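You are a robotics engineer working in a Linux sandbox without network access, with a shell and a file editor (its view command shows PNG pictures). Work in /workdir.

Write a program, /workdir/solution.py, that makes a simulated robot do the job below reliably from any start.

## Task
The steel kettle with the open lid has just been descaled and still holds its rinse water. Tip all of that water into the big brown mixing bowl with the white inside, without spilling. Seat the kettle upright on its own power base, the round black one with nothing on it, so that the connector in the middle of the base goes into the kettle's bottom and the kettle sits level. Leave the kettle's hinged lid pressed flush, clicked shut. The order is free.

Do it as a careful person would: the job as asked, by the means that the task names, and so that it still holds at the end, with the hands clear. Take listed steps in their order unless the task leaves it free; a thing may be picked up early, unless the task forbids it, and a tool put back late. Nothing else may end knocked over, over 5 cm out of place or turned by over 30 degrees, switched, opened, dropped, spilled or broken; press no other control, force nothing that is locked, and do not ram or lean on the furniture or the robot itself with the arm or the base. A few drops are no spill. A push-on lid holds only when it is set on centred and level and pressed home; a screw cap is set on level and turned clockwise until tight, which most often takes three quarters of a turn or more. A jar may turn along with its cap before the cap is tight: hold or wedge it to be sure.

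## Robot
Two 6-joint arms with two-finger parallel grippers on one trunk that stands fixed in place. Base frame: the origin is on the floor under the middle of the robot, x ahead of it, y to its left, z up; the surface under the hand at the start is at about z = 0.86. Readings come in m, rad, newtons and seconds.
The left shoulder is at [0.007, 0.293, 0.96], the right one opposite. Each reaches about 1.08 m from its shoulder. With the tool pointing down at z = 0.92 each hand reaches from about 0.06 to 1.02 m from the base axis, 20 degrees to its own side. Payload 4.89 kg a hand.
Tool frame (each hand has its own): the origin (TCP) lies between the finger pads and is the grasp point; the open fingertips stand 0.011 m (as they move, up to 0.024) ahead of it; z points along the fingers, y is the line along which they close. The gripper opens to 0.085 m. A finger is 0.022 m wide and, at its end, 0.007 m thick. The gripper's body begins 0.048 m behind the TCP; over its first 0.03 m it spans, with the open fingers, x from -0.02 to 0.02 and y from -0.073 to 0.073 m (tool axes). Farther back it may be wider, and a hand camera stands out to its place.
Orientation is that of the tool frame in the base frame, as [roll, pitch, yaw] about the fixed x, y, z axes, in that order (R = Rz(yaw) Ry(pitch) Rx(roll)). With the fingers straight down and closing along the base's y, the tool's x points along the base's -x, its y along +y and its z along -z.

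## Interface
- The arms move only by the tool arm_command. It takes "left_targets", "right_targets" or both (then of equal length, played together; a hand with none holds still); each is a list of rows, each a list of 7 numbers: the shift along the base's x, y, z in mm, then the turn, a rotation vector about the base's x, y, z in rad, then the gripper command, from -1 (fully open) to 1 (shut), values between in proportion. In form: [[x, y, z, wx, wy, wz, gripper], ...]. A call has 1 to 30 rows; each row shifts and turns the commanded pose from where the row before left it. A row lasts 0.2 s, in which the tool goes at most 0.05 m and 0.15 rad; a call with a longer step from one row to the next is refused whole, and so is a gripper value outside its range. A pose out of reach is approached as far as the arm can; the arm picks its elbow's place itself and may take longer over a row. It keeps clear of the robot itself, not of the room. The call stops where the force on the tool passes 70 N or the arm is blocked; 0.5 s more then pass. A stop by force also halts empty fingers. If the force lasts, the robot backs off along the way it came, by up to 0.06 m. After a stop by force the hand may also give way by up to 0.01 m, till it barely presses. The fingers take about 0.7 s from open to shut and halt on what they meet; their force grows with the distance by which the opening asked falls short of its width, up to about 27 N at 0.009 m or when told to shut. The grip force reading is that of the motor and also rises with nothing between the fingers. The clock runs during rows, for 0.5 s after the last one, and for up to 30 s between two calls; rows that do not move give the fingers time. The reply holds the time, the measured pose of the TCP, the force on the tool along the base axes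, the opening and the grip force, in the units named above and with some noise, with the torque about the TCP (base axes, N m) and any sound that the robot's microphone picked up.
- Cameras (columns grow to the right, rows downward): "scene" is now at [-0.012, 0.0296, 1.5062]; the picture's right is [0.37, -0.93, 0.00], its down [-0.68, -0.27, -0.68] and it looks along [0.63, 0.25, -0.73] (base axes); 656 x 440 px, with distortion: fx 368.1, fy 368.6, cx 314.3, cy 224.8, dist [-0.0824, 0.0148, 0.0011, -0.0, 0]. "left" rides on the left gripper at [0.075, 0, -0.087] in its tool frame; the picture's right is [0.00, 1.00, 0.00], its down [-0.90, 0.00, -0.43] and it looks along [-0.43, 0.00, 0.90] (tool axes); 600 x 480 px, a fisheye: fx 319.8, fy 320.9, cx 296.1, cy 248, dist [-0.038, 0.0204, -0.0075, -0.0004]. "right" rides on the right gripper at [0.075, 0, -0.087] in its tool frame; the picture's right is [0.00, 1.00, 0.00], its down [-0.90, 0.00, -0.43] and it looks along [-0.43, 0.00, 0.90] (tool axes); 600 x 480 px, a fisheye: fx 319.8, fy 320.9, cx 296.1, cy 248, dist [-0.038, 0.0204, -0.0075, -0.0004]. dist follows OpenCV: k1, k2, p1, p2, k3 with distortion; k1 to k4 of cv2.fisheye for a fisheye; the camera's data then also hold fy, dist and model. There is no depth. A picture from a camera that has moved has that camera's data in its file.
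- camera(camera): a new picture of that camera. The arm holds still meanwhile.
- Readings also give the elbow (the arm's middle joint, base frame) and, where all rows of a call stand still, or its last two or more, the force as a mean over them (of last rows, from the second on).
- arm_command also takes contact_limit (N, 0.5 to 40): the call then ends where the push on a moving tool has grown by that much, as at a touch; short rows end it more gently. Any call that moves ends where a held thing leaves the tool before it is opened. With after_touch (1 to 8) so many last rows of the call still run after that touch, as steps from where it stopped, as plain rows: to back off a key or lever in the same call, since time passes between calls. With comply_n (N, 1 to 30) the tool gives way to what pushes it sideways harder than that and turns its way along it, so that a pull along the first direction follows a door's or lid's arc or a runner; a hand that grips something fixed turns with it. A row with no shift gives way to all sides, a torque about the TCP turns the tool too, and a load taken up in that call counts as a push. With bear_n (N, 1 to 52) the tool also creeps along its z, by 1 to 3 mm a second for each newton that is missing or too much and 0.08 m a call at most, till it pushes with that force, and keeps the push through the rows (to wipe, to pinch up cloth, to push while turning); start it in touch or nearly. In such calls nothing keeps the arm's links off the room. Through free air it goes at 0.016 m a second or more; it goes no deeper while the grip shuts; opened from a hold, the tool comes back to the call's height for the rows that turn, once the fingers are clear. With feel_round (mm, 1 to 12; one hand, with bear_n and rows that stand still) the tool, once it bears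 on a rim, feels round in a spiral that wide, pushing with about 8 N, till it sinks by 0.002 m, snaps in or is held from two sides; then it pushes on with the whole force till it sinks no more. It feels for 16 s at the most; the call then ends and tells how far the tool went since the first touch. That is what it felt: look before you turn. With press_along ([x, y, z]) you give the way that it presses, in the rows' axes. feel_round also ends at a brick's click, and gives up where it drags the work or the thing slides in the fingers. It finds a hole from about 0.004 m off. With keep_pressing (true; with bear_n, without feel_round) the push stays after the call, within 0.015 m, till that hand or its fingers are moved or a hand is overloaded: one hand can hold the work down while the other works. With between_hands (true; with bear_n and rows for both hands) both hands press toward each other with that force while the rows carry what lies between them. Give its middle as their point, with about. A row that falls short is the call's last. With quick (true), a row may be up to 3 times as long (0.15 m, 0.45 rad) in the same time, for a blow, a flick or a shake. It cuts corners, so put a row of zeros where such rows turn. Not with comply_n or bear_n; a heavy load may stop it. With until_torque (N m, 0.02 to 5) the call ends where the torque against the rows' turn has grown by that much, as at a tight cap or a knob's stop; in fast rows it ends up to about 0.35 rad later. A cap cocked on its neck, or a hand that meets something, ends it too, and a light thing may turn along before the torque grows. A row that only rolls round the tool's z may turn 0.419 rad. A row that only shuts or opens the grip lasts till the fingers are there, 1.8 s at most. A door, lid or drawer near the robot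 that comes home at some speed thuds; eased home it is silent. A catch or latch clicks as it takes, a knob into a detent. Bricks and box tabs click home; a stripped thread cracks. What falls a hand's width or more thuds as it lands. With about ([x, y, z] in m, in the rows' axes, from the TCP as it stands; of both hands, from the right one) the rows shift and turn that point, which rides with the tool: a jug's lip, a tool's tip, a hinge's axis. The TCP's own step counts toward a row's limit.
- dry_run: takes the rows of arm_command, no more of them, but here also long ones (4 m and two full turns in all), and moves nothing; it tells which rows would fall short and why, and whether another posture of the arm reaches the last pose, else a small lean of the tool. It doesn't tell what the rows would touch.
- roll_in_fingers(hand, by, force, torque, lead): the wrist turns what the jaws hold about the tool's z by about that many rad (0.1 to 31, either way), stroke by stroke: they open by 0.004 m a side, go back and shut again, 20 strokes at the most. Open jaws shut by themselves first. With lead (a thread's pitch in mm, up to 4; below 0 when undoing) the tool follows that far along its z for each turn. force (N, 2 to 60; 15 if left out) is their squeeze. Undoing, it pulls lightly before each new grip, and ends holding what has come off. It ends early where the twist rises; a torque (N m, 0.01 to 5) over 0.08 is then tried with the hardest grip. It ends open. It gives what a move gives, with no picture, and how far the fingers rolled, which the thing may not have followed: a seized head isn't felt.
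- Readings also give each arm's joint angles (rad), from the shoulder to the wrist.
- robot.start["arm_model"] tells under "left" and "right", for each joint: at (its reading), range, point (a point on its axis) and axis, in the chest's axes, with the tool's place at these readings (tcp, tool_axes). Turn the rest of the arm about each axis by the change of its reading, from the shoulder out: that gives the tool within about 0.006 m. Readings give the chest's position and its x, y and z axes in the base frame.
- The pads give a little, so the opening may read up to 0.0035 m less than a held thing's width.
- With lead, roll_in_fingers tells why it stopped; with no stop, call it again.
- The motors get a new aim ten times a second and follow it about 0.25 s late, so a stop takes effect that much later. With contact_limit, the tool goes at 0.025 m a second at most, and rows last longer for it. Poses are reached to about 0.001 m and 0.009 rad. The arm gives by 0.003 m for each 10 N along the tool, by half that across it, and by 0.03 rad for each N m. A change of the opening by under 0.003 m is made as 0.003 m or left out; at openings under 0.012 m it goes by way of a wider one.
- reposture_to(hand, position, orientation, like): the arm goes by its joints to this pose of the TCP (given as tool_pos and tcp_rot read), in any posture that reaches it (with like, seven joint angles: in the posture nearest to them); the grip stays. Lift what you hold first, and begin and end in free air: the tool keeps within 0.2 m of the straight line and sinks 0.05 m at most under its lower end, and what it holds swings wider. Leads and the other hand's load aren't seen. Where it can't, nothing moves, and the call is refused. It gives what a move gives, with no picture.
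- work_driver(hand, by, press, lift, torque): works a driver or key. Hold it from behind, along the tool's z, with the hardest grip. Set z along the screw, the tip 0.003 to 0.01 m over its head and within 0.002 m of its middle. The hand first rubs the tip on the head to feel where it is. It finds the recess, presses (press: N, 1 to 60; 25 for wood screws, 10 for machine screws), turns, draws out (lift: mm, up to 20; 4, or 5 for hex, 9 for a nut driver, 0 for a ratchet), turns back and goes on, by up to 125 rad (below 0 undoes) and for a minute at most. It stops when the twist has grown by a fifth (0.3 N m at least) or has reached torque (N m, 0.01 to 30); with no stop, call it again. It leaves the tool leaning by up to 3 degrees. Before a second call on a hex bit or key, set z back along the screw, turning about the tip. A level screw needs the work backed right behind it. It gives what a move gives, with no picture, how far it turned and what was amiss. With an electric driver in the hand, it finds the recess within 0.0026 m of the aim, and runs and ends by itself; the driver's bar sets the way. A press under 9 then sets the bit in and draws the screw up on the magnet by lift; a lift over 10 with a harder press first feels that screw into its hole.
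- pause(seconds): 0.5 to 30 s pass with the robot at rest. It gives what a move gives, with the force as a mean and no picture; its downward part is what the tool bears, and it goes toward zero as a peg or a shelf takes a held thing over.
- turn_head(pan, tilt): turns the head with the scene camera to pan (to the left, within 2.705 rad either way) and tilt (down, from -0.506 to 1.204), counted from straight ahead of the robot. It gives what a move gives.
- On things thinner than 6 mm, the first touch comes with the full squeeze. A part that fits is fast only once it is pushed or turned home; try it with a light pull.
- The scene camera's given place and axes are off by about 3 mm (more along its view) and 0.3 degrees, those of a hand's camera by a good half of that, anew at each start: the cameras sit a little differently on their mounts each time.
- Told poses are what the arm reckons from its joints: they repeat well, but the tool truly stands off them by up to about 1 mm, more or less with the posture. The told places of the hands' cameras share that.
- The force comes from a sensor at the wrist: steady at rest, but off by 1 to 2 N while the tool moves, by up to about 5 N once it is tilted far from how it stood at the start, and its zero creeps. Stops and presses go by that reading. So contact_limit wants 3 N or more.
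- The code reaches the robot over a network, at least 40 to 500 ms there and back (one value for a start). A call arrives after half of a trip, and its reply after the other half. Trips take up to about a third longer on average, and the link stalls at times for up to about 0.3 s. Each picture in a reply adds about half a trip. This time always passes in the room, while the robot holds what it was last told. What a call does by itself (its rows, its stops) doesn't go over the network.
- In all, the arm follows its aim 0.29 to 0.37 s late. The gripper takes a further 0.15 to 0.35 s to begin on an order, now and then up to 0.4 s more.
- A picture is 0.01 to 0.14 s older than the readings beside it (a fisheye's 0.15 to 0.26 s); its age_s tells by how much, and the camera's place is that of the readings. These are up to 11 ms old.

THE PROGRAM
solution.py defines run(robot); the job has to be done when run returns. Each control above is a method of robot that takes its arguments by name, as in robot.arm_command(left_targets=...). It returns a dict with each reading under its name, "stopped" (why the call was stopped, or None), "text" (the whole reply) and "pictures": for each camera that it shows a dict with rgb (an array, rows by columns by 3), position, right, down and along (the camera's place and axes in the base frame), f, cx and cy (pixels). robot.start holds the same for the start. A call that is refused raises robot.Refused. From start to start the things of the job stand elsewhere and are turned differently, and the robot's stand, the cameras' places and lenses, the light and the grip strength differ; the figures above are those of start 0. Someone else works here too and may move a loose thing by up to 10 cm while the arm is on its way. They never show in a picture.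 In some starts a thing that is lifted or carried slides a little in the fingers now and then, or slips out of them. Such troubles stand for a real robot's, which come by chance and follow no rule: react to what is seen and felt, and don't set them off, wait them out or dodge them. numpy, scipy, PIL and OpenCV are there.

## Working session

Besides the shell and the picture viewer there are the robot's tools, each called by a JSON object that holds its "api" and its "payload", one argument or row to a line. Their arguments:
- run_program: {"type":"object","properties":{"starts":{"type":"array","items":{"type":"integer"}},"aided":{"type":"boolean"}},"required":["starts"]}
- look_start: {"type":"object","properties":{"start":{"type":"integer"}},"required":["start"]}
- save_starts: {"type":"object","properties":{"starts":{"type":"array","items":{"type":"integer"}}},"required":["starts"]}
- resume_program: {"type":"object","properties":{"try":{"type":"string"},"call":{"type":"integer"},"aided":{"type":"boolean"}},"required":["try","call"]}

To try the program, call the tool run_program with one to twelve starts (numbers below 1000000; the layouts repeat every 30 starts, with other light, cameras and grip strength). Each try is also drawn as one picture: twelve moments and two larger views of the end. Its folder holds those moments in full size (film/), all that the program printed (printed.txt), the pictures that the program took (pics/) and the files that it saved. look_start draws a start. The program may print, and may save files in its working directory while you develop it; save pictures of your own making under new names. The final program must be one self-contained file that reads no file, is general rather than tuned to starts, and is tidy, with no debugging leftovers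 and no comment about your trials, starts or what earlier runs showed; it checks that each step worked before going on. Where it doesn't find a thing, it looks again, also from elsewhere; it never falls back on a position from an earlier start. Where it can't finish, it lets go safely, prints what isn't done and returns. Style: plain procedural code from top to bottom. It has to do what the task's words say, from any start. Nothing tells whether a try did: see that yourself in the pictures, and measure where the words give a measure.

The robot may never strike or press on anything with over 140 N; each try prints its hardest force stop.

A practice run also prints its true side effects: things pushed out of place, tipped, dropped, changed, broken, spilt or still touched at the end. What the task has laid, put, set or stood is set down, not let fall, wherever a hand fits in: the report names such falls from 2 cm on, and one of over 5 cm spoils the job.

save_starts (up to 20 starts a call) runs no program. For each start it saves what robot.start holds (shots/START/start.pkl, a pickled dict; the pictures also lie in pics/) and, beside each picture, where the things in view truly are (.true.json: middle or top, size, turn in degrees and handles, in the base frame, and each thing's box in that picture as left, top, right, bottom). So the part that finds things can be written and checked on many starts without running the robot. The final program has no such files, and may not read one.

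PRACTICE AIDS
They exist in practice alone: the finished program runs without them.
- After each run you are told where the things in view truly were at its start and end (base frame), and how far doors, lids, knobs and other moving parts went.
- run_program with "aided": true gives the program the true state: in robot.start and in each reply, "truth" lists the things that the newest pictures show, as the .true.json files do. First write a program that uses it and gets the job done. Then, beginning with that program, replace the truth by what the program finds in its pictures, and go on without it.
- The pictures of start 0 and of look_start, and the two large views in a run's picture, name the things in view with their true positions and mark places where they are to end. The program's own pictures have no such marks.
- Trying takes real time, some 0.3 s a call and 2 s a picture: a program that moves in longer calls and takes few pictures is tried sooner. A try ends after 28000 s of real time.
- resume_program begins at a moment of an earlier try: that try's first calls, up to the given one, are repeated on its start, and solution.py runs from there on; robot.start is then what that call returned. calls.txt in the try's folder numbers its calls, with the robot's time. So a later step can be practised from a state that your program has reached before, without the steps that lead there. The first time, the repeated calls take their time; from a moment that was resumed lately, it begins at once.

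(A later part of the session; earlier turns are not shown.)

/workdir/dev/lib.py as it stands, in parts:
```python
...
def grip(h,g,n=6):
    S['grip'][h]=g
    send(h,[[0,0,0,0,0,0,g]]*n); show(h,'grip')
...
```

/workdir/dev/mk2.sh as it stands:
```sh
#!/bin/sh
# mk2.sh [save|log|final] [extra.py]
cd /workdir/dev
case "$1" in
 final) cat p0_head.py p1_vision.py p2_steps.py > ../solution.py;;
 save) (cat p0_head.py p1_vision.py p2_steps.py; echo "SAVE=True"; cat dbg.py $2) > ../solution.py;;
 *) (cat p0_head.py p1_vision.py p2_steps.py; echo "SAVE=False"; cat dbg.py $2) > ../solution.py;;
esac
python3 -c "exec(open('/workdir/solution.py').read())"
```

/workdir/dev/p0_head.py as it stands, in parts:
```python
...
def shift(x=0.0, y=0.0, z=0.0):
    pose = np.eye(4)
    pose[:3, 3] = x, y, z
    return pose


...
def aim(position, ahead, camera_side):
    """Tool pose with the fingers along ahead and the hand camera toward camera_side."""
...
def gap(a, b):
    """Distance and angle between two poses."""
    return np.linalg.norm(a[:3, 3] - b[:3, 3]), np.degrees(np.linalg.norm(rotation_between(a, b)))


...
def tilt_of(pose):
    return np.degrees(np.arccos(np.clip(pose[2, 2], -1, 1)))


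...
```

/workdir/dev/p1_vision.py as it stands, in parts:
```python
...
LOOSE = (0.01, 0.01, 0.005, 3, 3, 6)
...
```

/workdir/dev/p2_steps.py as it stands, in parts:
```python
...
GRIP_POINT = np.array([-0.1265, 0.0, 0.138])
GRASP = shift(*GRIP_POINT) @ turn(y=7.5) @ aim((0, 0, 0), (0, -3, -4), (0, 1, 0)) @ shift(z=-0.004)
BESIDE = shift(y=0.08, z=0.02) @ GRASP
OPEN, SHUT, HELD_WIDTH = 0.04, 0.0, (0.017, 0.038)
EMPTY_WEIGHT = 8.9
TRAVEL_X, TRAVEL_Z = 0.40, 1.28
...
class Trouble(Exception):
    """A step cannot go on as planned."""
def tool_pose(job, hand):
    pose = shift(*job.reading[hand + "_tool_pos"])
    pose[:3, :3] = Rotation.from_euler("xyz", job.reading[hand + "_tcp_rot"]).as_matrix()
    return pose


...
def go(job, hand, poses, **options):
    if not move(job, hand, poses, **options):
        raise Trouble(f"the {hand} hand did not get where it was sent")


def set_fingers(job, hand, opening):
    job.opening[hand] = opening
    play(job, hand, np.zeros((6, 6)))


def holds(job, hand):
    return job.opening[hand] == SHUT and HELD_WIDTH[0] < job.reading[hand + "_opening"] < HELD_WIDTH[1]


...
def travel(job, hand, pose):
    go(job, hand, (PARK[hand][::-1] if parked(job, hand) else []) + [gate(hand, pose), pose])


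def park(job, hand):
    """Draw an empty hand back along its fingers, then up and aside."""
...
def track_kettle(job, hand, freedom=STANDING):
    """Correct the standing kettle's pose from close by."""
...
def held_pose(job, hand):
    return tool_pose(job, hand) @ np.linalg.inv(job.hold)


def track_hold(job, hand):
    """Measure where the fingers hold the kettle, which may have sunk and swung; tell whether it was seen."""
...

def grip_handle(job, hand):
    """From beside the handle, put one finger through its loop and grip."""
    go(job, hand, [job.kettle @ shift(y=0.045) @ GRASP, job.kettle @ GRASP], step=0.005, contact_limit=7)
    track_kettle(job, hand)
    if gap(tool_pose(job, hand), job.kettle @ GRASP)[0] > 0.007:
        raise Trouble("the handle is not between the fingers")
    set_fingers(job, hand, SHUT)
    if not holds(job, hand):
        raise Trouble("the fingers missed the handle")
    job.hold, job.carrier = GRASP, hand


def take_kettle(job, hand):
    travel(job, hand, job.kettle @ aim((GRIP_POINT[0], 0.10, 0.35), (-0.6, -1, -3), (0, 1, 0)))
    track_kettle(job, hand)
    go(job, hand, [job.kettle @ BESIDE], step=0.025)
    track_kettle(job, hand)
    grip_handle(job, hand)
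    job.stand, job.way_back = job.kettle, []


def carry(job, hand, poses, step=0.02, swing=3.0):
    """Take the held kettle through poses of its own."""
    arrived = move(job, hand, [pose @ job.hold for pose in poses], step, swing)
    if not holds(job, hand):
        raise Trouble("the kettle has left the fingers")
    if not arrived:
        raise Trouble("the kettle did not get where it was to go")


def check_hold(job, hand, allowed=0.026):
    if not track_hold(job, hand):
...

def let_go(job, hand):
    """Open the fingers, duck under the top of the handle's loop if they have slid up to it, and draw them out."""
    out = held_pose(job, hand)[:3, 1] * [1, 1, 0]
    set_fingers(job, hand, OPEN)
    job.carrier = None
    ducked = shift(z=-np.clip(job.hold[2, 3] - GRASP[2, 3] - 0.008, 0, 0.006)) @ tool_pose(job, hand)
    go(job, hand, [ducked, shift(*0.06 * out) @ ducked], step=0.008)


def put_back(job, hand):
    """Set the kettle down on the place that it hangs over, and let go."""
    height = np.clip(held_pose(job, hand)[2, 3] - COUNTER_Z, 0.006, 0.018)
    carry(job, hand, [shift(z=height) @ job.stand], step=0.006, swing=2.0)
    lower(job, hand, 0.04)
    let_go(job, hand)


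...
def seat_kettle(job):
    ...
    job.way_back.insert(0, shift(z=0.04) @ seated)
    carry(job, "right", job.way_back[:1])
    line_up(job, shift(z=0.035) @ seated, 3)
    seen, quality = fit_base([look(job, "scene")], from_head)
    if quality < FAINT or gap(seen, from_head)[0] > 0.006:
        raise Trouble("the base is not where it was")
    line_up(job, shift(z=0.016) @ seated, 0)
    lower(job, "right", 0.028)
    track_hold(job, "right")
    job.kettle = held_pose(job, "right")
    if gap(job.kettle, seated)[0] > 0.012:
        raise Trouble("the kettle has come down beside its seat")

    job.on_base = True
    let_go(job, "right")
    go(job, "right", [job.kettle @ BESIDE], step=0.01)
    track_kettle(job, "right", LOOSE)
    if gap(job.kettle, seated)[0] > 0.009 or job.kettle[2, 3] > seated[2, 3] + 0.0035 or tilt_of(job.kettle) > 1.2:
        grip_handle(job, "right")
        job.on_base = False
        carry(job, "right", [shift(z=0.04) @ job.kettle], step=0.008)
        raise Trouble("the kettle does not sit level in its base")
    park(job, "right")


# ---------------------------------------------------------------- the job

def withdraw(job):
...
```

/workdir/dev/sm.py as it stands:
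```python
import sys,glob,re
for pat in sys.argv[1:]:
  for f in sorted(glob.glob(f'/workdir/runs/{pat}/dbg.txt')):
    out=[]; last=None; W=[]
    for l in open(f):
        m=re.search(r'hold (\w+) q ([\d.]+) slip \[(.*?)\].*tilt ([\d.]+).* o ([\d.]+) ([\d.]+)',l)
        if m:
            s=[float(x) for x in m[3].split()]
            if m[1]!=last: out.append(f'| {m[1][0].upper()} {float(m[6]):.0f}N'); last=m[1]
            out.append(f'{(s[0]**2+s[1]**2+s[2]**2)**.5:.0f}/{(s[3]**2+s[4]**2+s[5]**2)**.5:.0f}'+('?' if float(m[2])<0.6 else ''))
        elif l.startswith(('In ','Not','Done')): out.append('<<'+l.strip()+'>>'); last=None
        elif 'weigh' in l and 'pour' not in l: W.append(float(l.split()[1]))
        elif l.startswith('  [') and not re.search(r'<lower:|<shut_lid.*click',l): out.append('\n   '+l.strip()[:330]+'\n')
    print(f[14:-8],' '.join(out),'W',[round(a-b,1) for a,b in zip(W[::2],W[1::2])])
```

```bash
cd /workdir/dev; python3 - <<'E'
s=open('p2_steps.py').read()
def rep(a,b):
    global s
    assert s.count(a)==1,(s.count(a),a)
    s=s.replace(a,b)
rep('''BESIDE = shift(y=0.08, z=0.02) @ GRASP
OPEN, SHUT, HELD_WIDTH = 0.04, 0.0, (0.017, 0.038)
''','''# The open fingers enter the loop a little off the handle's middle, so that the inner one clears the kettle's wall.
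ENTRY = shift(x=-0.0045) @ GRASP
OPEN, NARROW, SHUT, HELD_WIDTH = 0.044, 0.035, 0.0, (0.017, 0.038)
''')
a=s.index("def grip_handle"); b=s.index("def carry(")
s=s[:a]+'''def take_kettle(job, hand):
    """Come down beside the handle, put one finger through its loop and grip."""
    travel(job, hand, job.kettle @ aim((GRIP_POINT[0], 0.10, 0.35), (-0.6, -1, -3), (0, 1, 0)))
    track_kettle(job, hand)
    go(job, hand, [job.kettle @ shift(y=0.08, z=0.02) @ ENTRY], step=0.025)
    track_kettle(job, hand)
    go(job, hand, [job.kettle @ shift(y=0.045) @ ENTRY, job.kettle @ ENTRY], step=0.005, contact_limit=7)
    track_kettle(job, hand)
    if gap(tool_pose(job, hand), job.kettle @ ENTRY)[0] > 0.007:
        raise Trouble("the handle is not between the fingers")
    job.opening[hand] = NARROW
    go(job, hand, [job.kettle @ GRASP], step=0.002)
    set_fingers(job, hand, SHUT)
    if not holds(job, hand):
        raise Trouble("the fingers missed the handle")
    job.hold, job.carrier, job.stand, job.way_back = GRASP, hand, job.kettle, []


'''+s[b:]
a=s.index("def let_go"); b=s.index("def put_back")
s=s[:a]+'''def let_go(job, hand):
    """Open the fingers, duck under the top of the handle's loop if they have slid up to it, and draw them out."""
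    set_fingers(job, hand, NARROW)
    job.carrier = None
    ducked = shift(z=-np.clip(job.hold[2, 3] - GRASP[2, 3] - 0.008, 0, 0.006)) @ tool_pose(job, hand)
    out = np.cross([0, 0, 1], ducked[:3, 1])
    go(job, hand, [ducked, shift(*0.06 * out) @ ducked], step=0.008)
    job.opening[hand] = OPEN


'''+s[b:]
a=s.index('''    track_hold(job, "right")
    job.kettle = held_pose(job, "right")'''); b=s.index("# ---------------------------------------------------------------- the job")
s=s[:a]+'''    track_hold(job, "right")
    job.kettle = held_pose(job, "right")
    if gap(job.kettle, seated)[0] > 0.012:
        raise Trouble("the kettle has come down beside its seat")

    job.on_base = True
    set_fingers(job, "right", NARROW)
    track_kettle(job, "right", LOOSE)
    if gap(job.kettle, seated)[0] > 0.008 or job.kettle[2, 3] > seated[2, 3] + 0.0025 or tilt_of(job.kettle) > 1.3:
        set_fingers(job, "right", SHUT)
        job.on_base = False
        carry(job, "right", [shift(z=0.04) @ held_pose(job, "right")], step=0.008)
        raise Trouble("the kettle does not sit level in its base")
    let_go(job, "right")
    track_kettle(job, "right")
    park(job, "right")


'''+s[b:]
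open('p2_steps.py','w').write(s)
E
./mk2.sh log; grep -n BESIDE p2_steps.py
```

```text
(no output)
```

{"api": "run_program", "payload": {
  "starts": [45,49,35,10,5,31],
  "aided": true
}}

```text
start 45: the program ran to its end; ended at 291 s after 136 calls; force stops 0; side effects: none; picture: runs/020_start45/film.png
truly, at the start (base frame, m): electric kettle middle [0.44, -0.133, 0.97], turned -90.0 degrees; mixing bowl middle [0.476, 0.345, 0.91], turned 83.0 degrees; kettle base top [0.71, -0.325, 0.877], turned -90.0 degrees; kettle lid middle [0.441, -0.154, 1.138], turned to 81.8 degrees (shut 0.0, open 82.0); kettle switch middle [0.342, -0.157, 0.882], turned to 0.0 degrees (shut 0.0, open 14.0); coffee pot switch middle [0.608, -0.112, 0.898], turned to -0.0 degrees (shut 0.0, open 14.0); jam cupboard door middle [0.575, -0.194, 1.678], turned to 0.0 degrees (shut 0.0, open 100.0)
truly, at the end (base frame, m): electric kettle middle [0.714, -0.357, 0.986], turned -80.0 degrees; mixing bowl middle [0.476, 0.345, 0.91], turned 83.0 degrees; kettle base top [0.71, -0.325, 0.877], turned -90.0 degrees; kettle lid middle [0.709, -0.328, 1.095], turned to -0.0 degrees (shut 0.0, open 82.0)
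truly, parts that move: kettle lid turns from 0 (shut) to 82 (open) degrees: 81.8 at the start, -0 to 81.8 on the way, -0 at the end; kettle switch turns from 0 (shut) to 14 (open) degrees: 0 at the start, 0 to 0 on the way, 0 at the end; coffee pot switch turns from 0 (shut) to 14 (open) degrees: -0 at the start, -0 to -0 on the way, -0 at the end; jam cupboard door turns from 0 (shut) to 100 (open) degrees: 0 at the start, 0 to 0 on the way, 0 at the end; top stack drawer slides from 0 (shut) to 351 (open) mm: 0 at the start, 0 to 0 on the way, 0 at the end; front left hob knob turns from 0 (shut) to 160 (open) degrees: 0 at the start, 0 to 0 on the way, 0 at the end; back left hob knob turns from 0 (shut) to 160 (open) degrees: 0 at the start, 0 to 0 on the way, 0 at the end
Done.

start 49: the program ran to its end; ended at 308 s after 137 calls; force stops 0; side effects: none; picture: runs/020_start49/film.png
truly, at the start (base frame, m): electric kettle middle [0.44, -0.082, 0.97], turned -90.0 degrees; mixing bowl middle [0.452, 0.394, 0.91], turned -43.0 degrees; kettle base top [0.71, -0.275, 0.877], turned -90.0 degrees; kettle lid middle [0.441, -0.104, 1.138], turned to 81.8 degrees (shut 0.0, open 82.0); kettle switch middle [0.342, -0.106, 0.882], turned to 0.0 degrees (shut 0.0, open 14.0)
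truly, at the end (base frame, m): electric kettle middle [0.714, -0.308, 0.986], turned -80.0 degrees; mixing bowl middle [0.452, 0.394, 0.91], turned -43.0 degrees; kettle base top [0.71, -0.275, 0.877], turned -90.0 degrees; kettle lid middle [0.71, -0.28, 1.095], turned to -0.0 degrees (shut 0.0, open 82.0)
truly, parts that move: kettle lid turns from 0 (shut) to 82 (open) degrees: 81.8 at the start, -0 to 81.8 on the way, -0 at the end; kettle switch turns from 0 (shut) to 14 (open) degrees: 0 at the start, 0 to 0 on the way, 0 at the end; coffee pot switch turns from 0 (shut) to 14 (open) degrees: -0 at the start, -0 to -0 on the way, -0 at the end; jam cupboard door turns from 0 (shut) to 100 (open) degrees: 0 at the start, 0 to 0 on the way, 0 at the end; top stack drawer slides from 0 (shut) to 351 (open) mm: 0 at the start, 0 to 0 on the way, 0 at the end; front left hob knob turns from 0 (shut) to 160 (open) degrees: 0 at the start, 0 to 0 on the way, 0 at the end; back left hob knob turns from 0 (shut) to 160 (open) degrees: 0 at the start, 0 to 0 on the way, 0 at the end
Done.

start 35: the program ran to its end; ended at 357 s after 178 calls; force stops 0; side effects: none; picture: runs/020_start35/film.png
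truly, at the start (base frame, m): electric kettle middle [0.54, -0.032, 0.97], turned -90.0 degrees; mixing bowl middle [0.543, 0.417, 0.91], turned 172.0 degrees; kettle base top [0.81, -0.225, 0.877], turned -90.0 degrees; kettle lid middle [0.541, -0.054, 1.138], turned to 81.8 degrees (shut 0.0, open 82.0); kettle switch middle [0.442, -0.056, 0.882], turned to 0.0 degrees (shut 0.0, open 14.0)
truly, at the end (base frame, m): electric kettle middle [0.815, -0.259, 0.986], turned -80.0 degrees; mixing bowl middle [0.543, 0.417, 0.91], turned 172.0 degrees; kettle base top [0.81, -0.225, 0.877], turned -90.0 degrees; kettle lid middle [0.811, -0.23, 1.095], turned to -0.0 degrees (shut 0.0, open 82.0)
truly, parts that move: kettle lid turns from 0 (shut) to 82 (open) degrees: 81.8 at the start, -0 to 81.8 on the way, -0 at the end; kettle switch turns from 0 (shut) to 14 (open) degrees: 0 at the start, 0 to 0 on the way, 0 at the end; coffee pot switch turns from 0 (shut) to 14 (open) degrees: -0 at the start, -0 to -0 on the way, -0 at the end; jam cupboard door turns from 0 (shut) to 100 (open) degrees: 0 at the start, 0 to 0 on the way, 0 at the end; top stack drawer slides from 0 (shut) to 351 (open) mm: 0 at the start, 0 to 0 on the way, 0 at the end; front left hob knob turns from 0 (shut) to 160 (open) degrees: 0 at the start, 0 to 0 on the way, 0 at the end; back left hob knob turns from 0 (shut) to 160 (open) degrees: 0 at the start, 0 to 0 on the way, 0 at the end
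In seat_kettle: the kettle has slid in the fingers.
Done.

start 10: the program ran to its end; ended at 282 s after 142 calls; force stops 0; side effects: none; picture: runs/020_start10/film.png
truly, at the start (base frame, m): electric kettle middle [0.49, -0.033, 0.97], turned -90.0 degrees; mixing bowl middle [0.596, 0.545, 0.91], turned 80.0 degrees; kettle base top [0.76, -0.225, 0.877], turned -90.0 degrees; kettle lid middle [0.491, -0.054, 1.138], turned to 81.8 degrees (shut 0.0, open 82.0); kettle switch middle [0.392, -0.057, 0.882], turned to 0.0 degrees (shut 0.0, open 14.0)
truly, at the end (base frame, m): electric kettle middle [0.765, -0.256, 0.986], turned -80.0 degrees; mixing bowl middle [0.596, 0.545, 0.91], turned 80.0 degrees; kettle base top [0.76, -0.225, 0.877], turned -90.0 degrees; kettle lid middle [0.761, -0.227, 1.095], turned to -0.0 degrees (shut 0.0, open 82.0)
truly, parts that move: kettle lid turns from 0 (shut) to 82 (open) degrees: 81.8 at the start, 0 to 81.8 on the way, -0 at the end; kettle switch turns from 0 (shut) to 14 (open) degrees: 0 at the start, 0 to 0 on the way, 0 at the end; coffee pot switch turns from 0 (shut) to 14 (open) degrees: -0 at the start, -0 to -0 on the way, -0 at the end; jam cupboard door turns from 0 (shut) to 100 (open) degrees: 0 at the start, 0 to 0 on the way, 0 at the end; top stack drawer slides from 0 (shut) to 351 (open) mm: 0 at the start, 0 to 0 on the way, 0 at the end; cup cupboard door turns from 0 (shut) to 100 (open) degrees: 0 at the start, 0 to 0 on the way, 0 at the end; front left hob knob turns from 0 (shut) to 160 (open) degrees: 0 at the start, 0 to 0 on the way, 0 at the end; back left hob knob turns from 0 (shut) to 160 (open) degrees: 0 at the start, 0 to 0 on the way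, 0 at the end
Done.

start 5: the program ran to its end; ended at 301 s after 140 calls; force stops 0; side effects: none; picture: runs/020_start5/film.png
truly, at the start (base frame, m): electric kettle middle [0.54, -0.033, 0.97], turned -90.0 degrees; mixing bowl middle [0.543, 0.417, 0.91], turned 172.0 degrees; kettle base top [0.81, -0.225, 0.877], turned -90.0 degrees; kettle lid middle [0.541, -0.054, 1.138], turned to 81.8 degrees (shut 0.0, open 82.0); kettle switch middle [0.442, -0.057, 0.882], turned to 0.0 degrees (shut 0.0, open 14.0)
truly, at the end (base frame, m): electric kettle middle [0.816, -0.256, 0.986], turned -81.0 degrees; mixing bowl middle [0.543, 0.417, 0.91], turned 172.0 degrees; kettle base top [0.81, -0.225, 0.877], turned -90.0 degrees; kettle lid middle [0.812, -0.227, 1.095], turned to -0.0 degrees (shut 0.0, open 82.0)
truly, parts that move: kettle lid turns from 0 (shut) to 82 (open) degrees: 81.8 at the start, -0 to 81.8 on the way, -0 at the end; kettle switch turns from 0 (shut) to 14 (open) degrees: 0 at the start, 0 to 0 on the way, 0 at the end; jam cupboard door turns from 0 (shut) to 100 (open) degrees: 0 at the start, 0 to 0 on the way, 0 at the end; coffee pot switch turns from 0 (shut) to 14 (open) degrees: -0 at the start, -0 to -0 on the way, -0 at the end; top stack drawer slides from 0 (shut) to 351 (open) mm: 0 at the start, 0 to 0 on the way, 0 at the end; front left hob knob turns from 0 (shut) to 160 (open) degrees: 0 at the start, 0 to 0 on the way, 0 at the end; back left hob knob turns from 0 (shut) to 160 (open) degrees: 0 at the start, 0 to 0 on the way, 0 at the end
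Done.

start 31: the program ran to its end; ended at 287 s after 136 calls; force stops 0; side effects: none; picture: runs/020_start31/film.png
truly, at the start (base frame, m): electric kettle middle [0.49, -0.082, 0.97], turned -90.0 degrees; mixing bowl middle [0.499, 0.303, 0.91], turned -142.0 degrees; kettle base top [0.76, -0.275, 0.877], turned -90.0 degrees; kettle lid middle [0.491, -0.104, 1.138], turned to 81.8 degrees (shut 0.0, open 82.0); kettle switch middle [0.392, -0.106, 0.882], turned to 0.0 degrees (shut 0.0, open 14.0)
truly, at the end (base frame, m): electric kettle middle [0.763, -0.308, 0.986], turned -80.0 degrees; mixing bowl middle [0.499, 0.303, 0.91], turned -141.0 degrees; kettle base top [0.76, -0.275, 0.877], turned -90.0 degrees; kettle lid middle [0.759, -0.279, 1.095], turned to -0.0 degrees (shut 0.0, open 82.0)
truly, parts that move: kettle lid turns from 0 (shut) to 82 (open) degrees: 81.8 at the start, -0 to 81.8 on the way, -0 at the end; kettle switch turns from 0 (shut) to 14 (open) degrees: 0 at the start, 0 to 0 on the way, 0 at the end; coffee pot switch turns from 0 (shut) to 14 (open) degrees: -0 at the start, -0 to -0 on the way, -0 at the end; jam cupboard door turns from 0 (shut) to 100 (open) degrees: 0 at the start, 0 to 0 on the way, 0 at the end; top stack drawer slides from 0 (shut) to 351 (open) mm: 0 at the start, 0 to 0 on the way, 0 at the end; front left hob knob turns from 0 (shut) to 160 (open) degrees: 0 at the start, 0 to 0 on the way, 0 at the end; back left hob knob turns from 0 (shut) to 160 (open) degrees: 0 at the start, 0 to 0 on the way, 0 at the end
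Done.
```

```bash
cd /workdir; python3 dev/sm.py '020_*'; for f in runs/020*/dbg.txt; do grep "kettle right" $f | tail -2 | cut -c1-120 | sed "s|^|${f:5:12} |"; done
```

```text
020_start10 | L 20N 1/3 2/2 2/2 2/3 3/4 13/5 | R 20N 1/2 10/5 10/8 10/9 10/9 10/10 10/9 <<Done.>> W [8.4]
020_start31 | L 38N 2/1 3/1 2/1 3/2 2/2 2/2 | R 38N 1/1 1/1 2/1 2/1 2/1 <<Done.>> W [9.1]
020_start35 | L 43N 2/1 9/2 14/4 14/4 10/6 18/11 | R 42N 21/1 <<In seat_kettle: the kettle has slid in the fingers.>> | R 43N 22/1 8/8 14/9 15/9 15/9 15/9 14/9 <<Done.>> W [9.1]
020_start45 | L 35N 1/3 1/2 1/3 5/5 8/5 11/6 | R 35N 1/1 2/1 3/1 3/1 2/1 <<Done.>> W [8.6]
020_start49 | L 41N 2/3 1/3 2/3 2/3 3/4 2/4 | R 41N 2/1 2/1 3/2 3/1 3/1 <<Done.>> W [8.8]
020_start5 | L 21N 1/2 2/1 9/3 9/3 10/5 18/5 | R 21N 1/0 2/2 2/2 3/2 3/2 2/1 <<Done.>> W [8.5]
020_start10/ #32 [135] t=264 kettle right q 0.79 moved [-0.1 -0.5  0.3] err [ 0.6  0.2 -0.1  0.2 -0.4  0.3] lid -0.0
020_start10/ #33 [139] t=269 kettle right q 0.71 moved [ 0.3  0.  -0.1] err [ 0.9  0.2 -0.1  0.2 -0.4  0.1] lid -0.0
020_start31/ #30 [129] t=268 kettle right q 0.71 moved [ 0.3 -0.  -0.5] err [ 0.4 -0.3 -0.9  0.1 -0.1 -0.1] lid -0.0
020_start31/ #31 [133] t=273 kettle right q 0.64 moved [-0.  -0.1  0.1] err [ 0.9 -1.  -1.1 -0.  -0.3  0.1] lid -0.0
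020_start35/ #40 [171] t=338 kettle right q 0.76 moved [ 0.1 -0.2  0.2] err [ 0.2 -0.3 -0.3  0.1 -0.3  0.6] lid -0.0
020_start35/ #41 [175] t=343 kettle right q 0.62 moved [ 0.1 -0.6  0. ] err [ 0.3 -0.9 -0.3  0.1 -0.3  0.6] lid -0.0
020_start45/ #30 [129] t=271 kettle right q 0.73 moved [-0.3  1.  -0.5] err [-0.1  0.9 -1.6  0.1 -0.2  0.4] lid -0.0
020_start45/ #31 [133] t=277 kettle right q 0.62 moved [ 0.7 -0.2 -0.1] err [ 0.7  0.8 -1.6  0.1 -0.2  0.3] lid -0.0
020_start49/ #30 [130] t=288 kettle right q 0.70 moved [-0.1 -0.3 -0.3] err [ 0.8 -0.2 -1.4 -0.  -0.2 -0. ] lid -0.0
020_start49/ #31 [134] t=294 kettle right q 0.61 moved [0.6 0.3 0.1] err [ 1.4  0.1 -1.4 -0.  -0.2  0. ] lid -0.0
020_start5/d #31 [133] t=281 kettle right q 0.72 moved [ 0.8  0.6 -0.4] err [ 1.1  0.1 -0.9  0.1 -0.6  0.3] lid -0.0
020_start5/d #32 [137] t=287 kettle right q 0.70 moved [0.7 0.  0.2] err [ 1.8  0.1 -0.8  0.1 -0.6  0.5] lid -0.0
```

```bash
cd /workdir/dev; cat mk2.sh; wc -l p0_head.py p1_vision.py p2_steps.py dbg.py; cat p0_head.py; cat p2_steps.py
```

```text
#!/bin/sh
# mk2.sh [save|log|final] [extra.py]
cd /workdir/dev
case "$1" in
 final) cat p0_head.py p1_vision.py p2_steps.py > ../solution.py;;
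 save) (cat p0_head.py p1_vision.py p2_steps.py; echo "SAVE=True"; cat dbg.py $2) > ../solution.py;;
 *) (cat p0_head.py p1_vision.py p2_steps.py; echo "SAVE=False"; cat dbg.py $2) > ../solution.py;;
esac
python3 -c "exec(open('/workdir/solution.py').read())"
  104 p0_head.py
  307 p1_vision.py
  450 p2_steps.py
   98 dbg.py
  959 total
"""Shut the kettle's lid, empty the kettle into the mixing bowl and seat it on its base.

The right hand eases the lid shut by its knob. The left hand, which reaches the bowl, pours and
sets the kettle down again. The right hand, which reaches the base, seats it. The kettle is held
with one finger through the handle's loop, so the pads bear its moment with their faces.

A pose is a 4 x 4 matrix. The kettle's own frame has its origin in the middle of its bottom,
x toward the spout and z up. Lengths are in m; angles are in degrees unless they are joint angles.
"""
from itertools import product
from types import SimpleNamespace

import cv2
import numpy as np
from scipy.ndimage import map_coordinates, maximum_filter
from scipy.spatial.transform import Rotation

COUNTER_Z = 0.86
SEARCH_X, SEARCH_Y, SEARCH_CELL = (0.30, 0.96), (-0.60, 0.85), 0.004

BODY_Z = np.array([0.0, 0.019, 0.06, 0.10, 0.14, 0.16, 0.18, 0.20, 0.22])
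BODY_R = np.array([0.0783, 0.0805, 0.0772, 0.0741, 0.0706, 0.0684, 0.066, 0.0624, 0.0592])
HANDLE_R = np.array([90.9, 101.1, 110.9, 120.8, 128.0, 129.4, 127.3, 124.7, 122.4, 119.8, 115.3, 107.1, 96.2, 82.9, 70.0]) / 1000
HANDLE_Z = np.array([50.5, 65.2, 79.3, 93.5, 107.8, 120.0, 134.0, 147.9, 161.8, 175.7, 188.1, 197.8, 202.9, 204.0, 204.5]) / 1000
HANDLE_TUBE = 0.0116
PANEL_HALF, PANEL_Z = 40.0, (0.0384, 0.1882)
FOOT_BAND = 0.0194
SWITCH_BEARING, SWITCH_R, SWITCH_HALF, SWITCH_Z = 119.7, (0.100, 0.1275), 0.0124, 0.0247
HINGE = np.array([-0.063, 0.0, 0.219])
LID_R, LID_CUT, LID_OPEN = 0.060, 0.047, 82.0
KNOB = np.array([0.0765, 0.0, 0.0215])
LIP = np.array([0.077, 0.0, 0.22])
BOWL_R, BOWL_H = 0.13, 0.101
BOWL_WHITE_R = 0.127
BASE_R, BASE_H, BASE_FLOOR = 0.0913, 0.022, 0.016
FINGER_HOLES = np.array([[-0.0295, 0.0371, 0.0511], [0.0295, 0.0371, 0.0511],
                         [-0.0239, 0.0399, 0.0452], [0.0239, 0.0399, 0.0452]])


# ---------------------------------------------------------------- geometry

def unit(v):
    v = np.asarray(v, float)
    return v / (np.linalg.norm(v, axis=-1, keepdims=True) + 1e-12)


def shift(x=0.0, y=0.0, z=0.0):
    pose = np.eye(4)
    pose[:3, 3] = x, y, z
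    return pose


def turn(x=0.0, y=0.0, z=0.0):
    pose = np.eye(4)
    pose[:3, :3] = Rotation.from_rotvec([x, y, z], degrees=True).as_matrix()
    return pose


def turn_about(point, x=0.0, y=0.0, z=0.0):
    return shift(*point) @ turn(x, y, z) @ shift(*-np.asarray(point))


def aim(position, ahead, camera_side):
    """Tool pose with the fingers along ahead and the hand camera toward camera_side."""
    z = unit(ahead)
    y = unit(np.cross(z, camera_side))
    pose = shift(*position)
    pose[:3, :3] = np.column_stack([np.cross(y, z), y, z])
    return pose


def apply(pose, points):
    return np.asarray(points) @ pose[:3, :3].T + pose[:3, 3]


def rotation_between(a, b):
    return Rotation.from_matrix(b[:3, :3] @ a[:3, :3].T).as_rotvec()


def gap(a, b):
    """Distance and angle between two poses."""
    return np.linalg.norm(a[:3, 3] - b[:3, 3]), np.degrees(np.linalg.norm(rotation_between(a, b)))


def yaw_of(pose):
    return np.degrees(np.arctan2(pose[1, 0], pose[0, 0]))


def tilt_of(pose):
    return np.degrees(np.arccos(np.clip(pose[2, 2], -1, 1)))


def upright(pose, z):
    return shift(pose[0, 3], pose[1, 3], z) @ turn(z=yaw_of(pose))


def ring(radius, z, bearings):
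    radius, z, a = np.broadcast_arrays(radius, z, np.radians(bearings))
    return np.stack([radius * np.cos(a), radius * np.sin(a), z], -1)


def lid_frame(angle):
    return shift(*HINGE) @ turn(y=-angle)



# ---------------------------------------------------------------- arms

GRIP_POINT = np.array([-0.1265, 0.0, 0.138])
GRASP = shift(*GRIP_POINT) @ turn(y=7.5) @ aim((0, 0, 0), (0, -3, -4), (0, 1, 0)) @ shift(z=-0.004)
# The open fingers enter the loop a little off the handle's middle, so that the inner one clears the kettle's wall.
ENTRY = shift(x=-0.0045) @ GRASP
OPEN, NARROW, SHUT, HELD_WIDTH = 0.044, 0.035, 0.0, (0.017, 0.038)
EMPTY_WEIGHT = 8.9
TRAVEL_X, TRAVEL_Z = 0.40, 1.28
LEFT_SHOULDER = np.array([0.06, 0.42])
# Each hand's way from over the counter to its rest. The right arm folds back to make room for the left wrist.
PARK = {"left": [aim((0.32, 0.42, 1.30), (0, 0, -1), (-1, 0, 0))],
        "right": [aim(place, (0, 0, -1), (0, 1, 0)) for place in ((0.20, -0.74, 1.25), (-0.34, -0.76, 1.22))]}
HEAD_VIEWS = [(0.1, 0.8), (0.55, 0.8), (-0.3, 0.75), (0.1, 1.05)]
LOOKOUTS = [("right", aim((0.40, -0.22, TRAVEL_Z), (1, 0, -2), (-1, 0, 0))),
            ("left", aim((0.40, 0.10, TRAVEL_Z), (1, 0, -2), (-1, 0, 0))),
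            ("left", aim((0.40, 0.50, TRAVEL_Z), (1, 0, -2), (-1, 0, 0)))]
# Shares of a model's outline that count as a glimpse, a sighting and a match not worth bettering.
FAINT, SURE, CLEAR = 0.3, 0.5, 0.74
CARRY_TILT, READY_TILT, POUR_TILT = 35, 55, 118


class Trouble(Exception):
    """A step cannot go on as planned."""


def tool_pose(job, hand):
    pose = shift(*job.reading[hand + "_tool_pos"])
    pose[:3, :3] = Rotation.from_euler("xyz", job.reading[hand + "_tcp_rot"]).as_matrix()
    return pose


def play(job, hand, steps, **options):
    """Play rows of shifts and turns with the present grip; tell whether they ran without a stop."""
    rows = [[*map(float, step), 1 - 2 * job.opening[hand] / 0.085] for step in steps]
    for first in range(0, len(rows), 30):
        job.reading = job.robot.arm_command(**{hand + "_targets": rows[first:first + 30]}, **options)
        job.clicks += "heard: click" in job.reading["text"]
        if job.reading["stopped"]:
            return False
    return True


def move(job, hand, poses, step=0.035, swing=6.0, **options):
    """Take a hand through poses, by at most step and swing a row; tell whether it got there."""
    steps, last = [], tool_pose(job, hand)
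    for pose in poses:
        distance, angle = gap(last, pose)
        count = int(max(distance / step, angle / swing)) + 1
        steps += [np.r_[1000 * (pose[:3, 3] - last[:3, 3]), rotation_between(last, pose)] / count] * count
        last = pose
    if not play(job, hand, steps, **options):
        return False
    distance, angle = gap(tool_pose(job, hand), last)
    return distance < 0.01 and angle < 4


def go(job, hand, poses, **options):
    if not move(job, hand, poses, **options):
        raise Trouble(f"the {hand} hand did not get where it was sent")


def set_fingers(job, hand, opening):
    job.opening[hand] = opening
    play(job, hand, np.zeros((6, 6)))


def holds(job, hand):
    return job.opening[hand] == SHUT and HELD_WIDTH[0] < job.reading[hand + "_opening"] < HELD_WIDTH[1]


def weigh(job, hand, seconds=0.8):
    job.reading = job.robot.pause(seconds=seconds)
    return -job.reading[hand + "_contact_force"][2]


def gate(hand, pose):
    """The pose above all that stands on the counter, and before the wall cabinets, that leads to a pose."""
    above = PARK[hand][0].copy()
    y = max(pose[1, 3], -0.12) if hand == "left" else min(pose[1, 3], -0.12)
    above[:3, 3] = np.clip(pose[0, 3] - 0.06, TRAVEL_X - 0.04, TRAVEL_X), y, TRAVEL_Z
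    return above


def parked(job, hand):
    return gap(tool_pose(job, hand), PARK[hand][-1])[0] < 0.02


def travel(job, hand, pose):
    go(job, hand, (PARK[hand][::-1] if parked(job, hand) else []) + [gate(hand, pose), pose])


def park(job, hand):
    """Draw an empty hand back along its fingers, then up and aside."""
    if parked(job, hand):
        return
    tool = tool_pose(job, hand)
    if tool[2, 3] < TRAVEL_Z - 0.1:
        tool = tool @ shift(z=-0.06)
        move(job, hand, [tool, shift(z=max(TRAVEL_Z - 0.11 - tool[2, 3], 0)) @ tool], step=0.02)
    go(job, hand, [gate(hand, tool)] + PARK[hand])


# ---------------------------------------------------------------- looking

def look(job, camera):
    job.reading = job.robot.pause(seconds=0.5)
    picture = prepare(job.robot.camera(camera=camera)["pictures"][camera])
    picture["position"] = picture["position"] + job.mount[camera] @ camera_axes(picture)
    return picture


def find(job, name, detect):
    """Search the counter with the head's camera and, failing that, with those of the parked hands."""
    for pan, tilt in HEAD_VIEWS:
        job.robot.turn_head(pan=pan, tilt=tilt)
        pose, quality = detect([look(job, "scene")])
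        if quality > SURE:
            return pose
    for hand, lookout in LOOKOUTS:
        travel(job, hand, lookout)
        pose, quality = detect([look(job, hand)])
        park(job, hand)
        if quality > SURE:
            return pose
    raise Trouble(f"the {name} is not to be seen")


def track_kettle(job, hand, freedom=STANDING):
    """Correct the standing kettle's pose from close by."""
    picture = look(job, hand)
    pose, quality = fit_kettle([picture], job.kettle, job.lid, freedom)
    if quality < SURE or gap(pose, job.kettle)[0] > 0.025:
        raise Trouble("the kettle is not where it was")
    job.kettle = pose
    return picture


def held_pose(job, hand):
    return tool_pose(job, hand) @ np.linalg.inv(job.hold)


def track_hold(job, hand):
    """Measure where the fingers hold the kettle, which may have sunk and swung; tell whether it was seen."""
    picture, pivot = look(job, hand), job.hold[:3, 3]

    def match(guess):
        return fit_kettle([picture], guess, job.lid, IN_HAND, pivot=pivot)

    matches = []
    for sunk, *angles in product((0, 0.022), (0, 11, -11), (0, 11), (0, -11, 11)):
        matches.append(match(held_pose(job, hand) @ shift(y=-0.3 * sunk, z=-sunk) @ turn_about(pivot, *angles)))
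        if matches[-1][1] > CLEAR:
            break
    pose, quality = best([*matches, match(best(matches)[0])])
    if quality > SURE:
        job.hold = np.linalg.inv(pose) @ tool_pose(job, hand)
    return quality > SURE


# ---------------------------------------------------------------- holding the kettle

def take_kettle(job, hand):
    """Come down beside the handle, put one finger through its loop and grip."""
    travel(job, hand, job.kettle @ aim((GRIP_POINT[0], 0.10, 0.35), (-0.6, -1, -3), (0, 1, 0)))
    track_kettle(job, hand)
    go(job, hand, [job.kettle @ shift(y=0.08, z=0.02) @ ENTRY], step=0.025)
    track_kettle(job, hand)
    go(job, hand, [job.kettle @ shift(y=0.045) @ ENTRY, job.kettle @ ENTRY], step=0.005, contact_limit=7)
    track_kettle(job, hand)
    if gap(tool_pose(job, hand), job.kettle @ ENTRY)[0] > 0.007:
        raise Trouble("the handle is not between the fingers")
    job.opening[hand] = NARROW
    go(job, hand, [job.kettle @ GRASP], step=0.002)
    set_fingers(job, hand, SHUT)
    if not holds(job, hand):
        raise Trouble("the fingers missed the handle")
    job.hold, job.carrier, job.stand, job.way_back = GRASP, hand, job.kettle, []


def carry(job, hand, poses, step=0.02, swing=3.0):
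    """Take the held kettle through poses of its own."""
    arrived = move(job, hand, [pose @ job.hold for pose in poses], step, swing)
    if not holds(job, hand):
        raise Trouble("the kettle has left the fingers")
    if not arrived:
        raise Trouble("the kettle did not get where it was to go")


def check_hold(job, hand, allowed=0.026):
    if not track_hold(job, hand):
        raise Trouble("the kettle is not seen in the hand")
    if gap(job.hold, GRASP)[0] > allowed:
        raise Trouble("the kettle has slid in the fingers")


def lift(job, hand, poses):
    """Raise the kettle just off the counter, and go on only with a hold that has room to spare."""
    carry(job, hand, poses, step=0.008)
    check_hold(job, hand, 0.013)
    job.way_back = [shift(z=0.05) @ job.stand]


def advance(job, hand, pose):
    """Carry the kettle to a pose that its way back will pass again, and see that it is still well held."""
    carry(job, hand, [pose])
    job.way_back.insert(0, pose)
    check_hold(job, hand)


def retrace(job, hand):
    """Carry the kettle back till it hangs over the place that it was taken from."""
    while job.way_back:
        carry(job, hand, job.way_back[:1])
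        job.way_back.pop(0)
    track_hold(job, hand)


def lower(job, hand, depth):
    """Lower the held kettle until something bears its weight."""
    move(job, hand, [shift(z=-depth) @ tool_pose(job, hand)], step=0.002, contact_limit=EMPTY_WEIGHT)
    if not job.reading["stopped"]:
        raise Trouble("nothing takes the kettle's weight")


def let_go(job, hand):
    """Open the fingers, duck under the top of the handle's loop if they have slid up to it, and draw them out."""
    set_fingers(job, hand, NARROW)
    job.carrier = None
    ducked = shift(z=-np.clip(job.hold[2, 3] - GRASP[2, 3] - 0.008, 0, 0.006)) @ tool_pose(job, hand)
    out = np.cross([0, 0, 1], ducked[:3, 1])
    go(job, hand, [ducked, shift(*0.06 * out) @ ducked], step=0.008)
    job.opening[hand] = OPEN


def put_back(job, hand):
    """Set the kettle down on the place that it hangs over, and let go."""
    height = np.clip(held_pose(job, hand)[2, 3] - COUNTER_Z, 0.006, 0.018)
    carry(job, hand, [shift(z=height) @ job.stand], step=0.006, swing=2.0)
    lower(job, hand, 0.04)
    let_go(job, hand)


# ---------------------------------------------------------------- the lid

def at_knob(lid, back=0.0):
    """Tool pose, in the kettle's frame, with the fingertips around the knob of a lid at that angle."""
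    pitch = np.interp(lid, (0, LID_OPEN), (75, 25))
    return (shift(*apply(lid_frame(lid), KNOB)) @ turn(y=pitch) @ aim((0, 0, 0), (1, 0, 0), (0, 0, 1))
            @ shift(z=-0.009 - back))


def shut_lid(job):
    job.kettle = find(job, "kettle", detect_kettle)
    view = shift(z=0.05) @ at_knob(LID_OPEN, 0.13)
    travel(job, "right", job.kettle @ view)
    job.lid = lid_angle(track_kettle(job, "right"), job.kettle)
    go(job, "right", [job.kettle @ at_knob(job.lid, 0.06)], step=0.02)
    track_kettle(job, "right")
    go(job, "right", [job.kettle @ at_knob(job.lid)], step=0.005, contact_limit=6)
    set_fingers(job, "right", SHUT)
    if not holds(job, "right"):
        raise Trouble("the fingers missed the lid's knob")

    clicks = job.clicks
    if job.lid:
        go(job, "right", [job.kettle @ at_knob(lid) for lid in np.arange(job.lid, 8, -5)], step=0.008)
    move(job, "right", [job.kettle @ at_knob(lid) for lid in (min(job.lid, 4), 0, -5)], step=0.002, contact_limit=14)
    flush = job.reading["stopped"] and gap(tool_pose(job, "right"), job.kettle @ at_knob(0))[0] < 0.005
    set_fingers(job, "right", OPEN)
    go(job, "right", [tool_pose(job, "right") @ shift(z=-0.06), job.kettle @ view], step=0.02)
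    job.lid = 0.0
    job.lid = lid_angle(track_kettle(job, "right"), job.kettle)
    if job.lid or not (job.clicks > clicks or flush):
        raise Trouble("the lid has not caught")
    park(job, "right")


# ---------------------------------------------------------------- the water

def over_bowl(bowl, tilt):
    """Kettle pose with the lip a little short of the bowl's middle and the wall clear of its rim.

    The nearer the bowl is to the left shoulder, the more the kettle pours across, to keep it off the arm.
    """
    x, y = bowl[:2, 3] - LEFT_SHOULDER
    near = np.clip((0.62 - np.hypot(x, y)) / 0.27, 0, 1)
    yaw = np.degrees(np.arctan2(y, x)) + 45 + 21 * near
    height = np.interp(tilt, (READY_TILT, 70, 85, 95), (0.30, 0.21, 0.155, 0.14))
    return bowl @ shift(z=height) @ turn(z=yaw) @ shift(-0.025, -0.035 * near ** 2) @ turn(y=tilt) @ shift(*-LIP)


def watch_bowl(job, bowl):
    """Look with the right hand's camera until the bowl is seen to stand under the spout."""
    place = np.array([0.56, max(bowl[1, 3] - 0.62, -0.30), 1.24])
    travel(job, "right", aim(place, bowl[:3, 3] + [0, 0, 0.25] - place, (0, 0, 1)))
    for _ in range(4):
        picture = look(job, "right")
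        seen, quality = best([fit_bowl([picture], bowl), detect_bowl([picture])])
        if quality < FAINT:
            raise Trouble("the bowl is not where it was")
        if gap(seen, bowl)[0] < 0.02:
            return bowl
        bowl = seen
        advance(job, "left", over_bowl(bowl, READY_TILT))
    raise Trouble("the bowl does not stay in place")


def pour(job, bowl):
    """Tip the kettle slowly till it points well down, and keep it so till it grows no lighter."""
    carry(job, "left", [over_bowl(bowl, tilt) for tilt in (62, 70)], swing=2.0)
    job.way_back.insert(0, over_bowl(bowl, 70))
    check_hold(job, "left")
    job.way_back.insert(0, over_bowl(bowl, 90))
    carry(job, "left", [over_bowl(bowl, tilt) for tilt in range(73, POUR_TILT + 1, 3)], swing=0.8)
    track_hold(job, "left")
    if tilt_of(held_pose(job, "left")) < POUR_TILT - 5:
        carry(job, "left", [over_bowl(bowl, POUR_TILT)], step=0.008, swing=1.0)
    load = weigh(job, "left", 1.5)
    for _ in range(10):
        before, load = load, weigh(job, "left", 1.5)
        if before - load < 0.15:
            return
    raise Trouble("the water does not stop running")


def empty_kettle(job):
    job.kettle = find(job, "kettle", detect_kettle)
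    bowl = find(job, "bowl", detect_bowl)
    take_kettle(job, "left")

    # Tipped over its foot first, the full kettle hangs nearer under the fingers and stays put in them.
    tipped = [shift(z=0.0002 * tilt) @ job.stand @ turn_about((BODY_R[0], 0, 0), y=tilt) for tilt in range(5, 26, 5)]
    lift(job, "left", [*tipped, shift(z=0.025) @ tipped[-1]])
    advance(job, "left", shift(z=0.2) @ job.stand @ turn(y=CARRY_TILT))
    advance(job, "left", over_bowl(bowl, READY_TILT))
    pour(job, watch_bowl(job, bowl))

    park(job, "right")
    retrace(job, "left")
    weight = weigh(job, "left")
    put_back(job, "left")
    weight -= weigh(job, "left")
    park(job, "left")
    if weight > EMPTY_WEIGHT + 1.3:
        raise Trouble("the kettle still holds water")


# ---------------------------------------------------------------- the base

def line_up(job, target, turns):
    """Bring the kettle in the right hand to a pose. A weak grip yields to each turn, so after a few it is only shifted."""
    for turning in [True] * turns + [False] * 3:
        kettle = held_pose(job, "right")
        carry(job, "right", [target if turning else shift(*target[:3, 3] - kettle[:3, 3]) @ kettle], step=0.008)
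        check_hold(job, "right")
        kettle = held_pose(job, "right")
        if gap(kettle, target)[0] < 0.0015 and tilt_of(kettle) < (1.5 if turning else 5):
            return
    raise Trouble("the kettle does not hang still in the fingers")


def seat_kettle(job):
    job.kettle = find(job, "kettle", detect_kettle)
    base = find(job, "base", detect_base)
    travel(job, "right", base @ aim((-0.17, -0.06, 0.27), (1, 0.1, -1.2), (-1, 0, 0)))
    base, quality = fit_base([look(job, "right")], base, FROM_NEAR)
    job.robot.turn_head(pan=-0.3, tilt=0.75)
    from_head, head_quality = fit_base([look(job, "scene")], base)
    if min(quality, head_quality) < SURE:
        raise Trouble("the base is not where it was")
    take_kettle(job, "right")

    seated = shift(z=BASE_FLOOR) @ base @ turn(z=100)
    lift(job, "right", [shift(z=0.045) @ job.stand])
    advance(job, "right", shift(x=-0.21, z=0.03) @ seated)
    job.way_back.insert(0, shift(z=0.04) @ seated)
    carry(job, "right", job.way_back[:1])
    line_up(job, shift(z=0.035) @ seated, 3)
    seen, quality = fit_base([look(job, "scene")], from_head)
    if quality < FAINT or gap(seen, from_head)[0] > 0.006:
        raise Trouble("the base is not where it was")
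    line_up(job, shift(z=0.016) @ seated, 0)
    lower(job, "right", 0.028)
    track_hold(job, "right")
    job.kettle = held_pose(job, "right")
    if gap(job.kettle, seated)[0] > 0.012:
        raise Trouble("the kettle has come down beside its seat")

    job.on_base = True
    set_fingers(job, "right", NARROW)
    track_kettle(job, "right", LOOSE)
    if gap(job.kettle, seated)[0] > 0.008 or job.kettle[2, 3] > seated[2, 3] + 0.0025 or tilt_of(job.kettle) > 1.3:
        set_fingers(job, "right", SHUT)
        job.on_base = False
        carry(job, "right", [shift(z=0.04) @ held_pose(job, "right")], step=0.008)
        raise Trouble("the kettle does not sit level in its base")
    let_go(job, "right")
    track_kettle(job, "right")
    park(job, "right")


# ---------------------------------------------------------------- the job

def withdraw(job):
    """Set down what is held, let go and park both hands."""
    if job.carrier != "right":
        set_fingers(job, "right", OPEN)
        park(job, "right")
    if job.carrier and holds(job, job.carrier):
        retrace(job, job.carrier)
        put_back(job, job.carrier)
    job.carrier = None
    for hand in PARK:
        set_fingers(job, hand, OPEN)
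        park(job, hand)


def attempt(job, action):
    """Run an action, and tell whether it went through."""
    try:
        action(job)
    except (Trouble, job.robot.Refused) as trouble:
        print(f"In {action.__name__}: {trouble}.")
        return False
    return True


def accomplish(job, step):
    """Try a step till it works, starting afresh each time; tell whether it did."""
    for _ in range(8):
        if attempt(job, step):
            return True
        if not any(attempt(job, withdraw) for _ in range(3)) or job.on_base:
            break
    return False


def run(robot):
    job = SimpleNamespace(robot=robot, reading=robot.start, opening={"left": OPEN, "right": OPEN}, clicks=0,
                          kettle=None, lid=LID_OPEN, stand=None, on_base=False, carrier=None, hold=GRASP, way_back=[])
    job.mount = {hand: mount_error(prepare(robot.start["pictures"][hand])) for hand in PARK} | {"scene": np.zeros(3)}
    attempt(job, withdraw)
    steps = [(shut_lid, "shutting the lid"), (empty_kettle, "emptying the kettle into the bowl"),
             (seat_kettle, "seating the kettle on its base")]
    while steps and accomplish(job, steps[0][0]):
        steps.pop(0)
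    print("Not done: " + ", ".join(name for _, name in steps) + "." if steps else "Done.")
```

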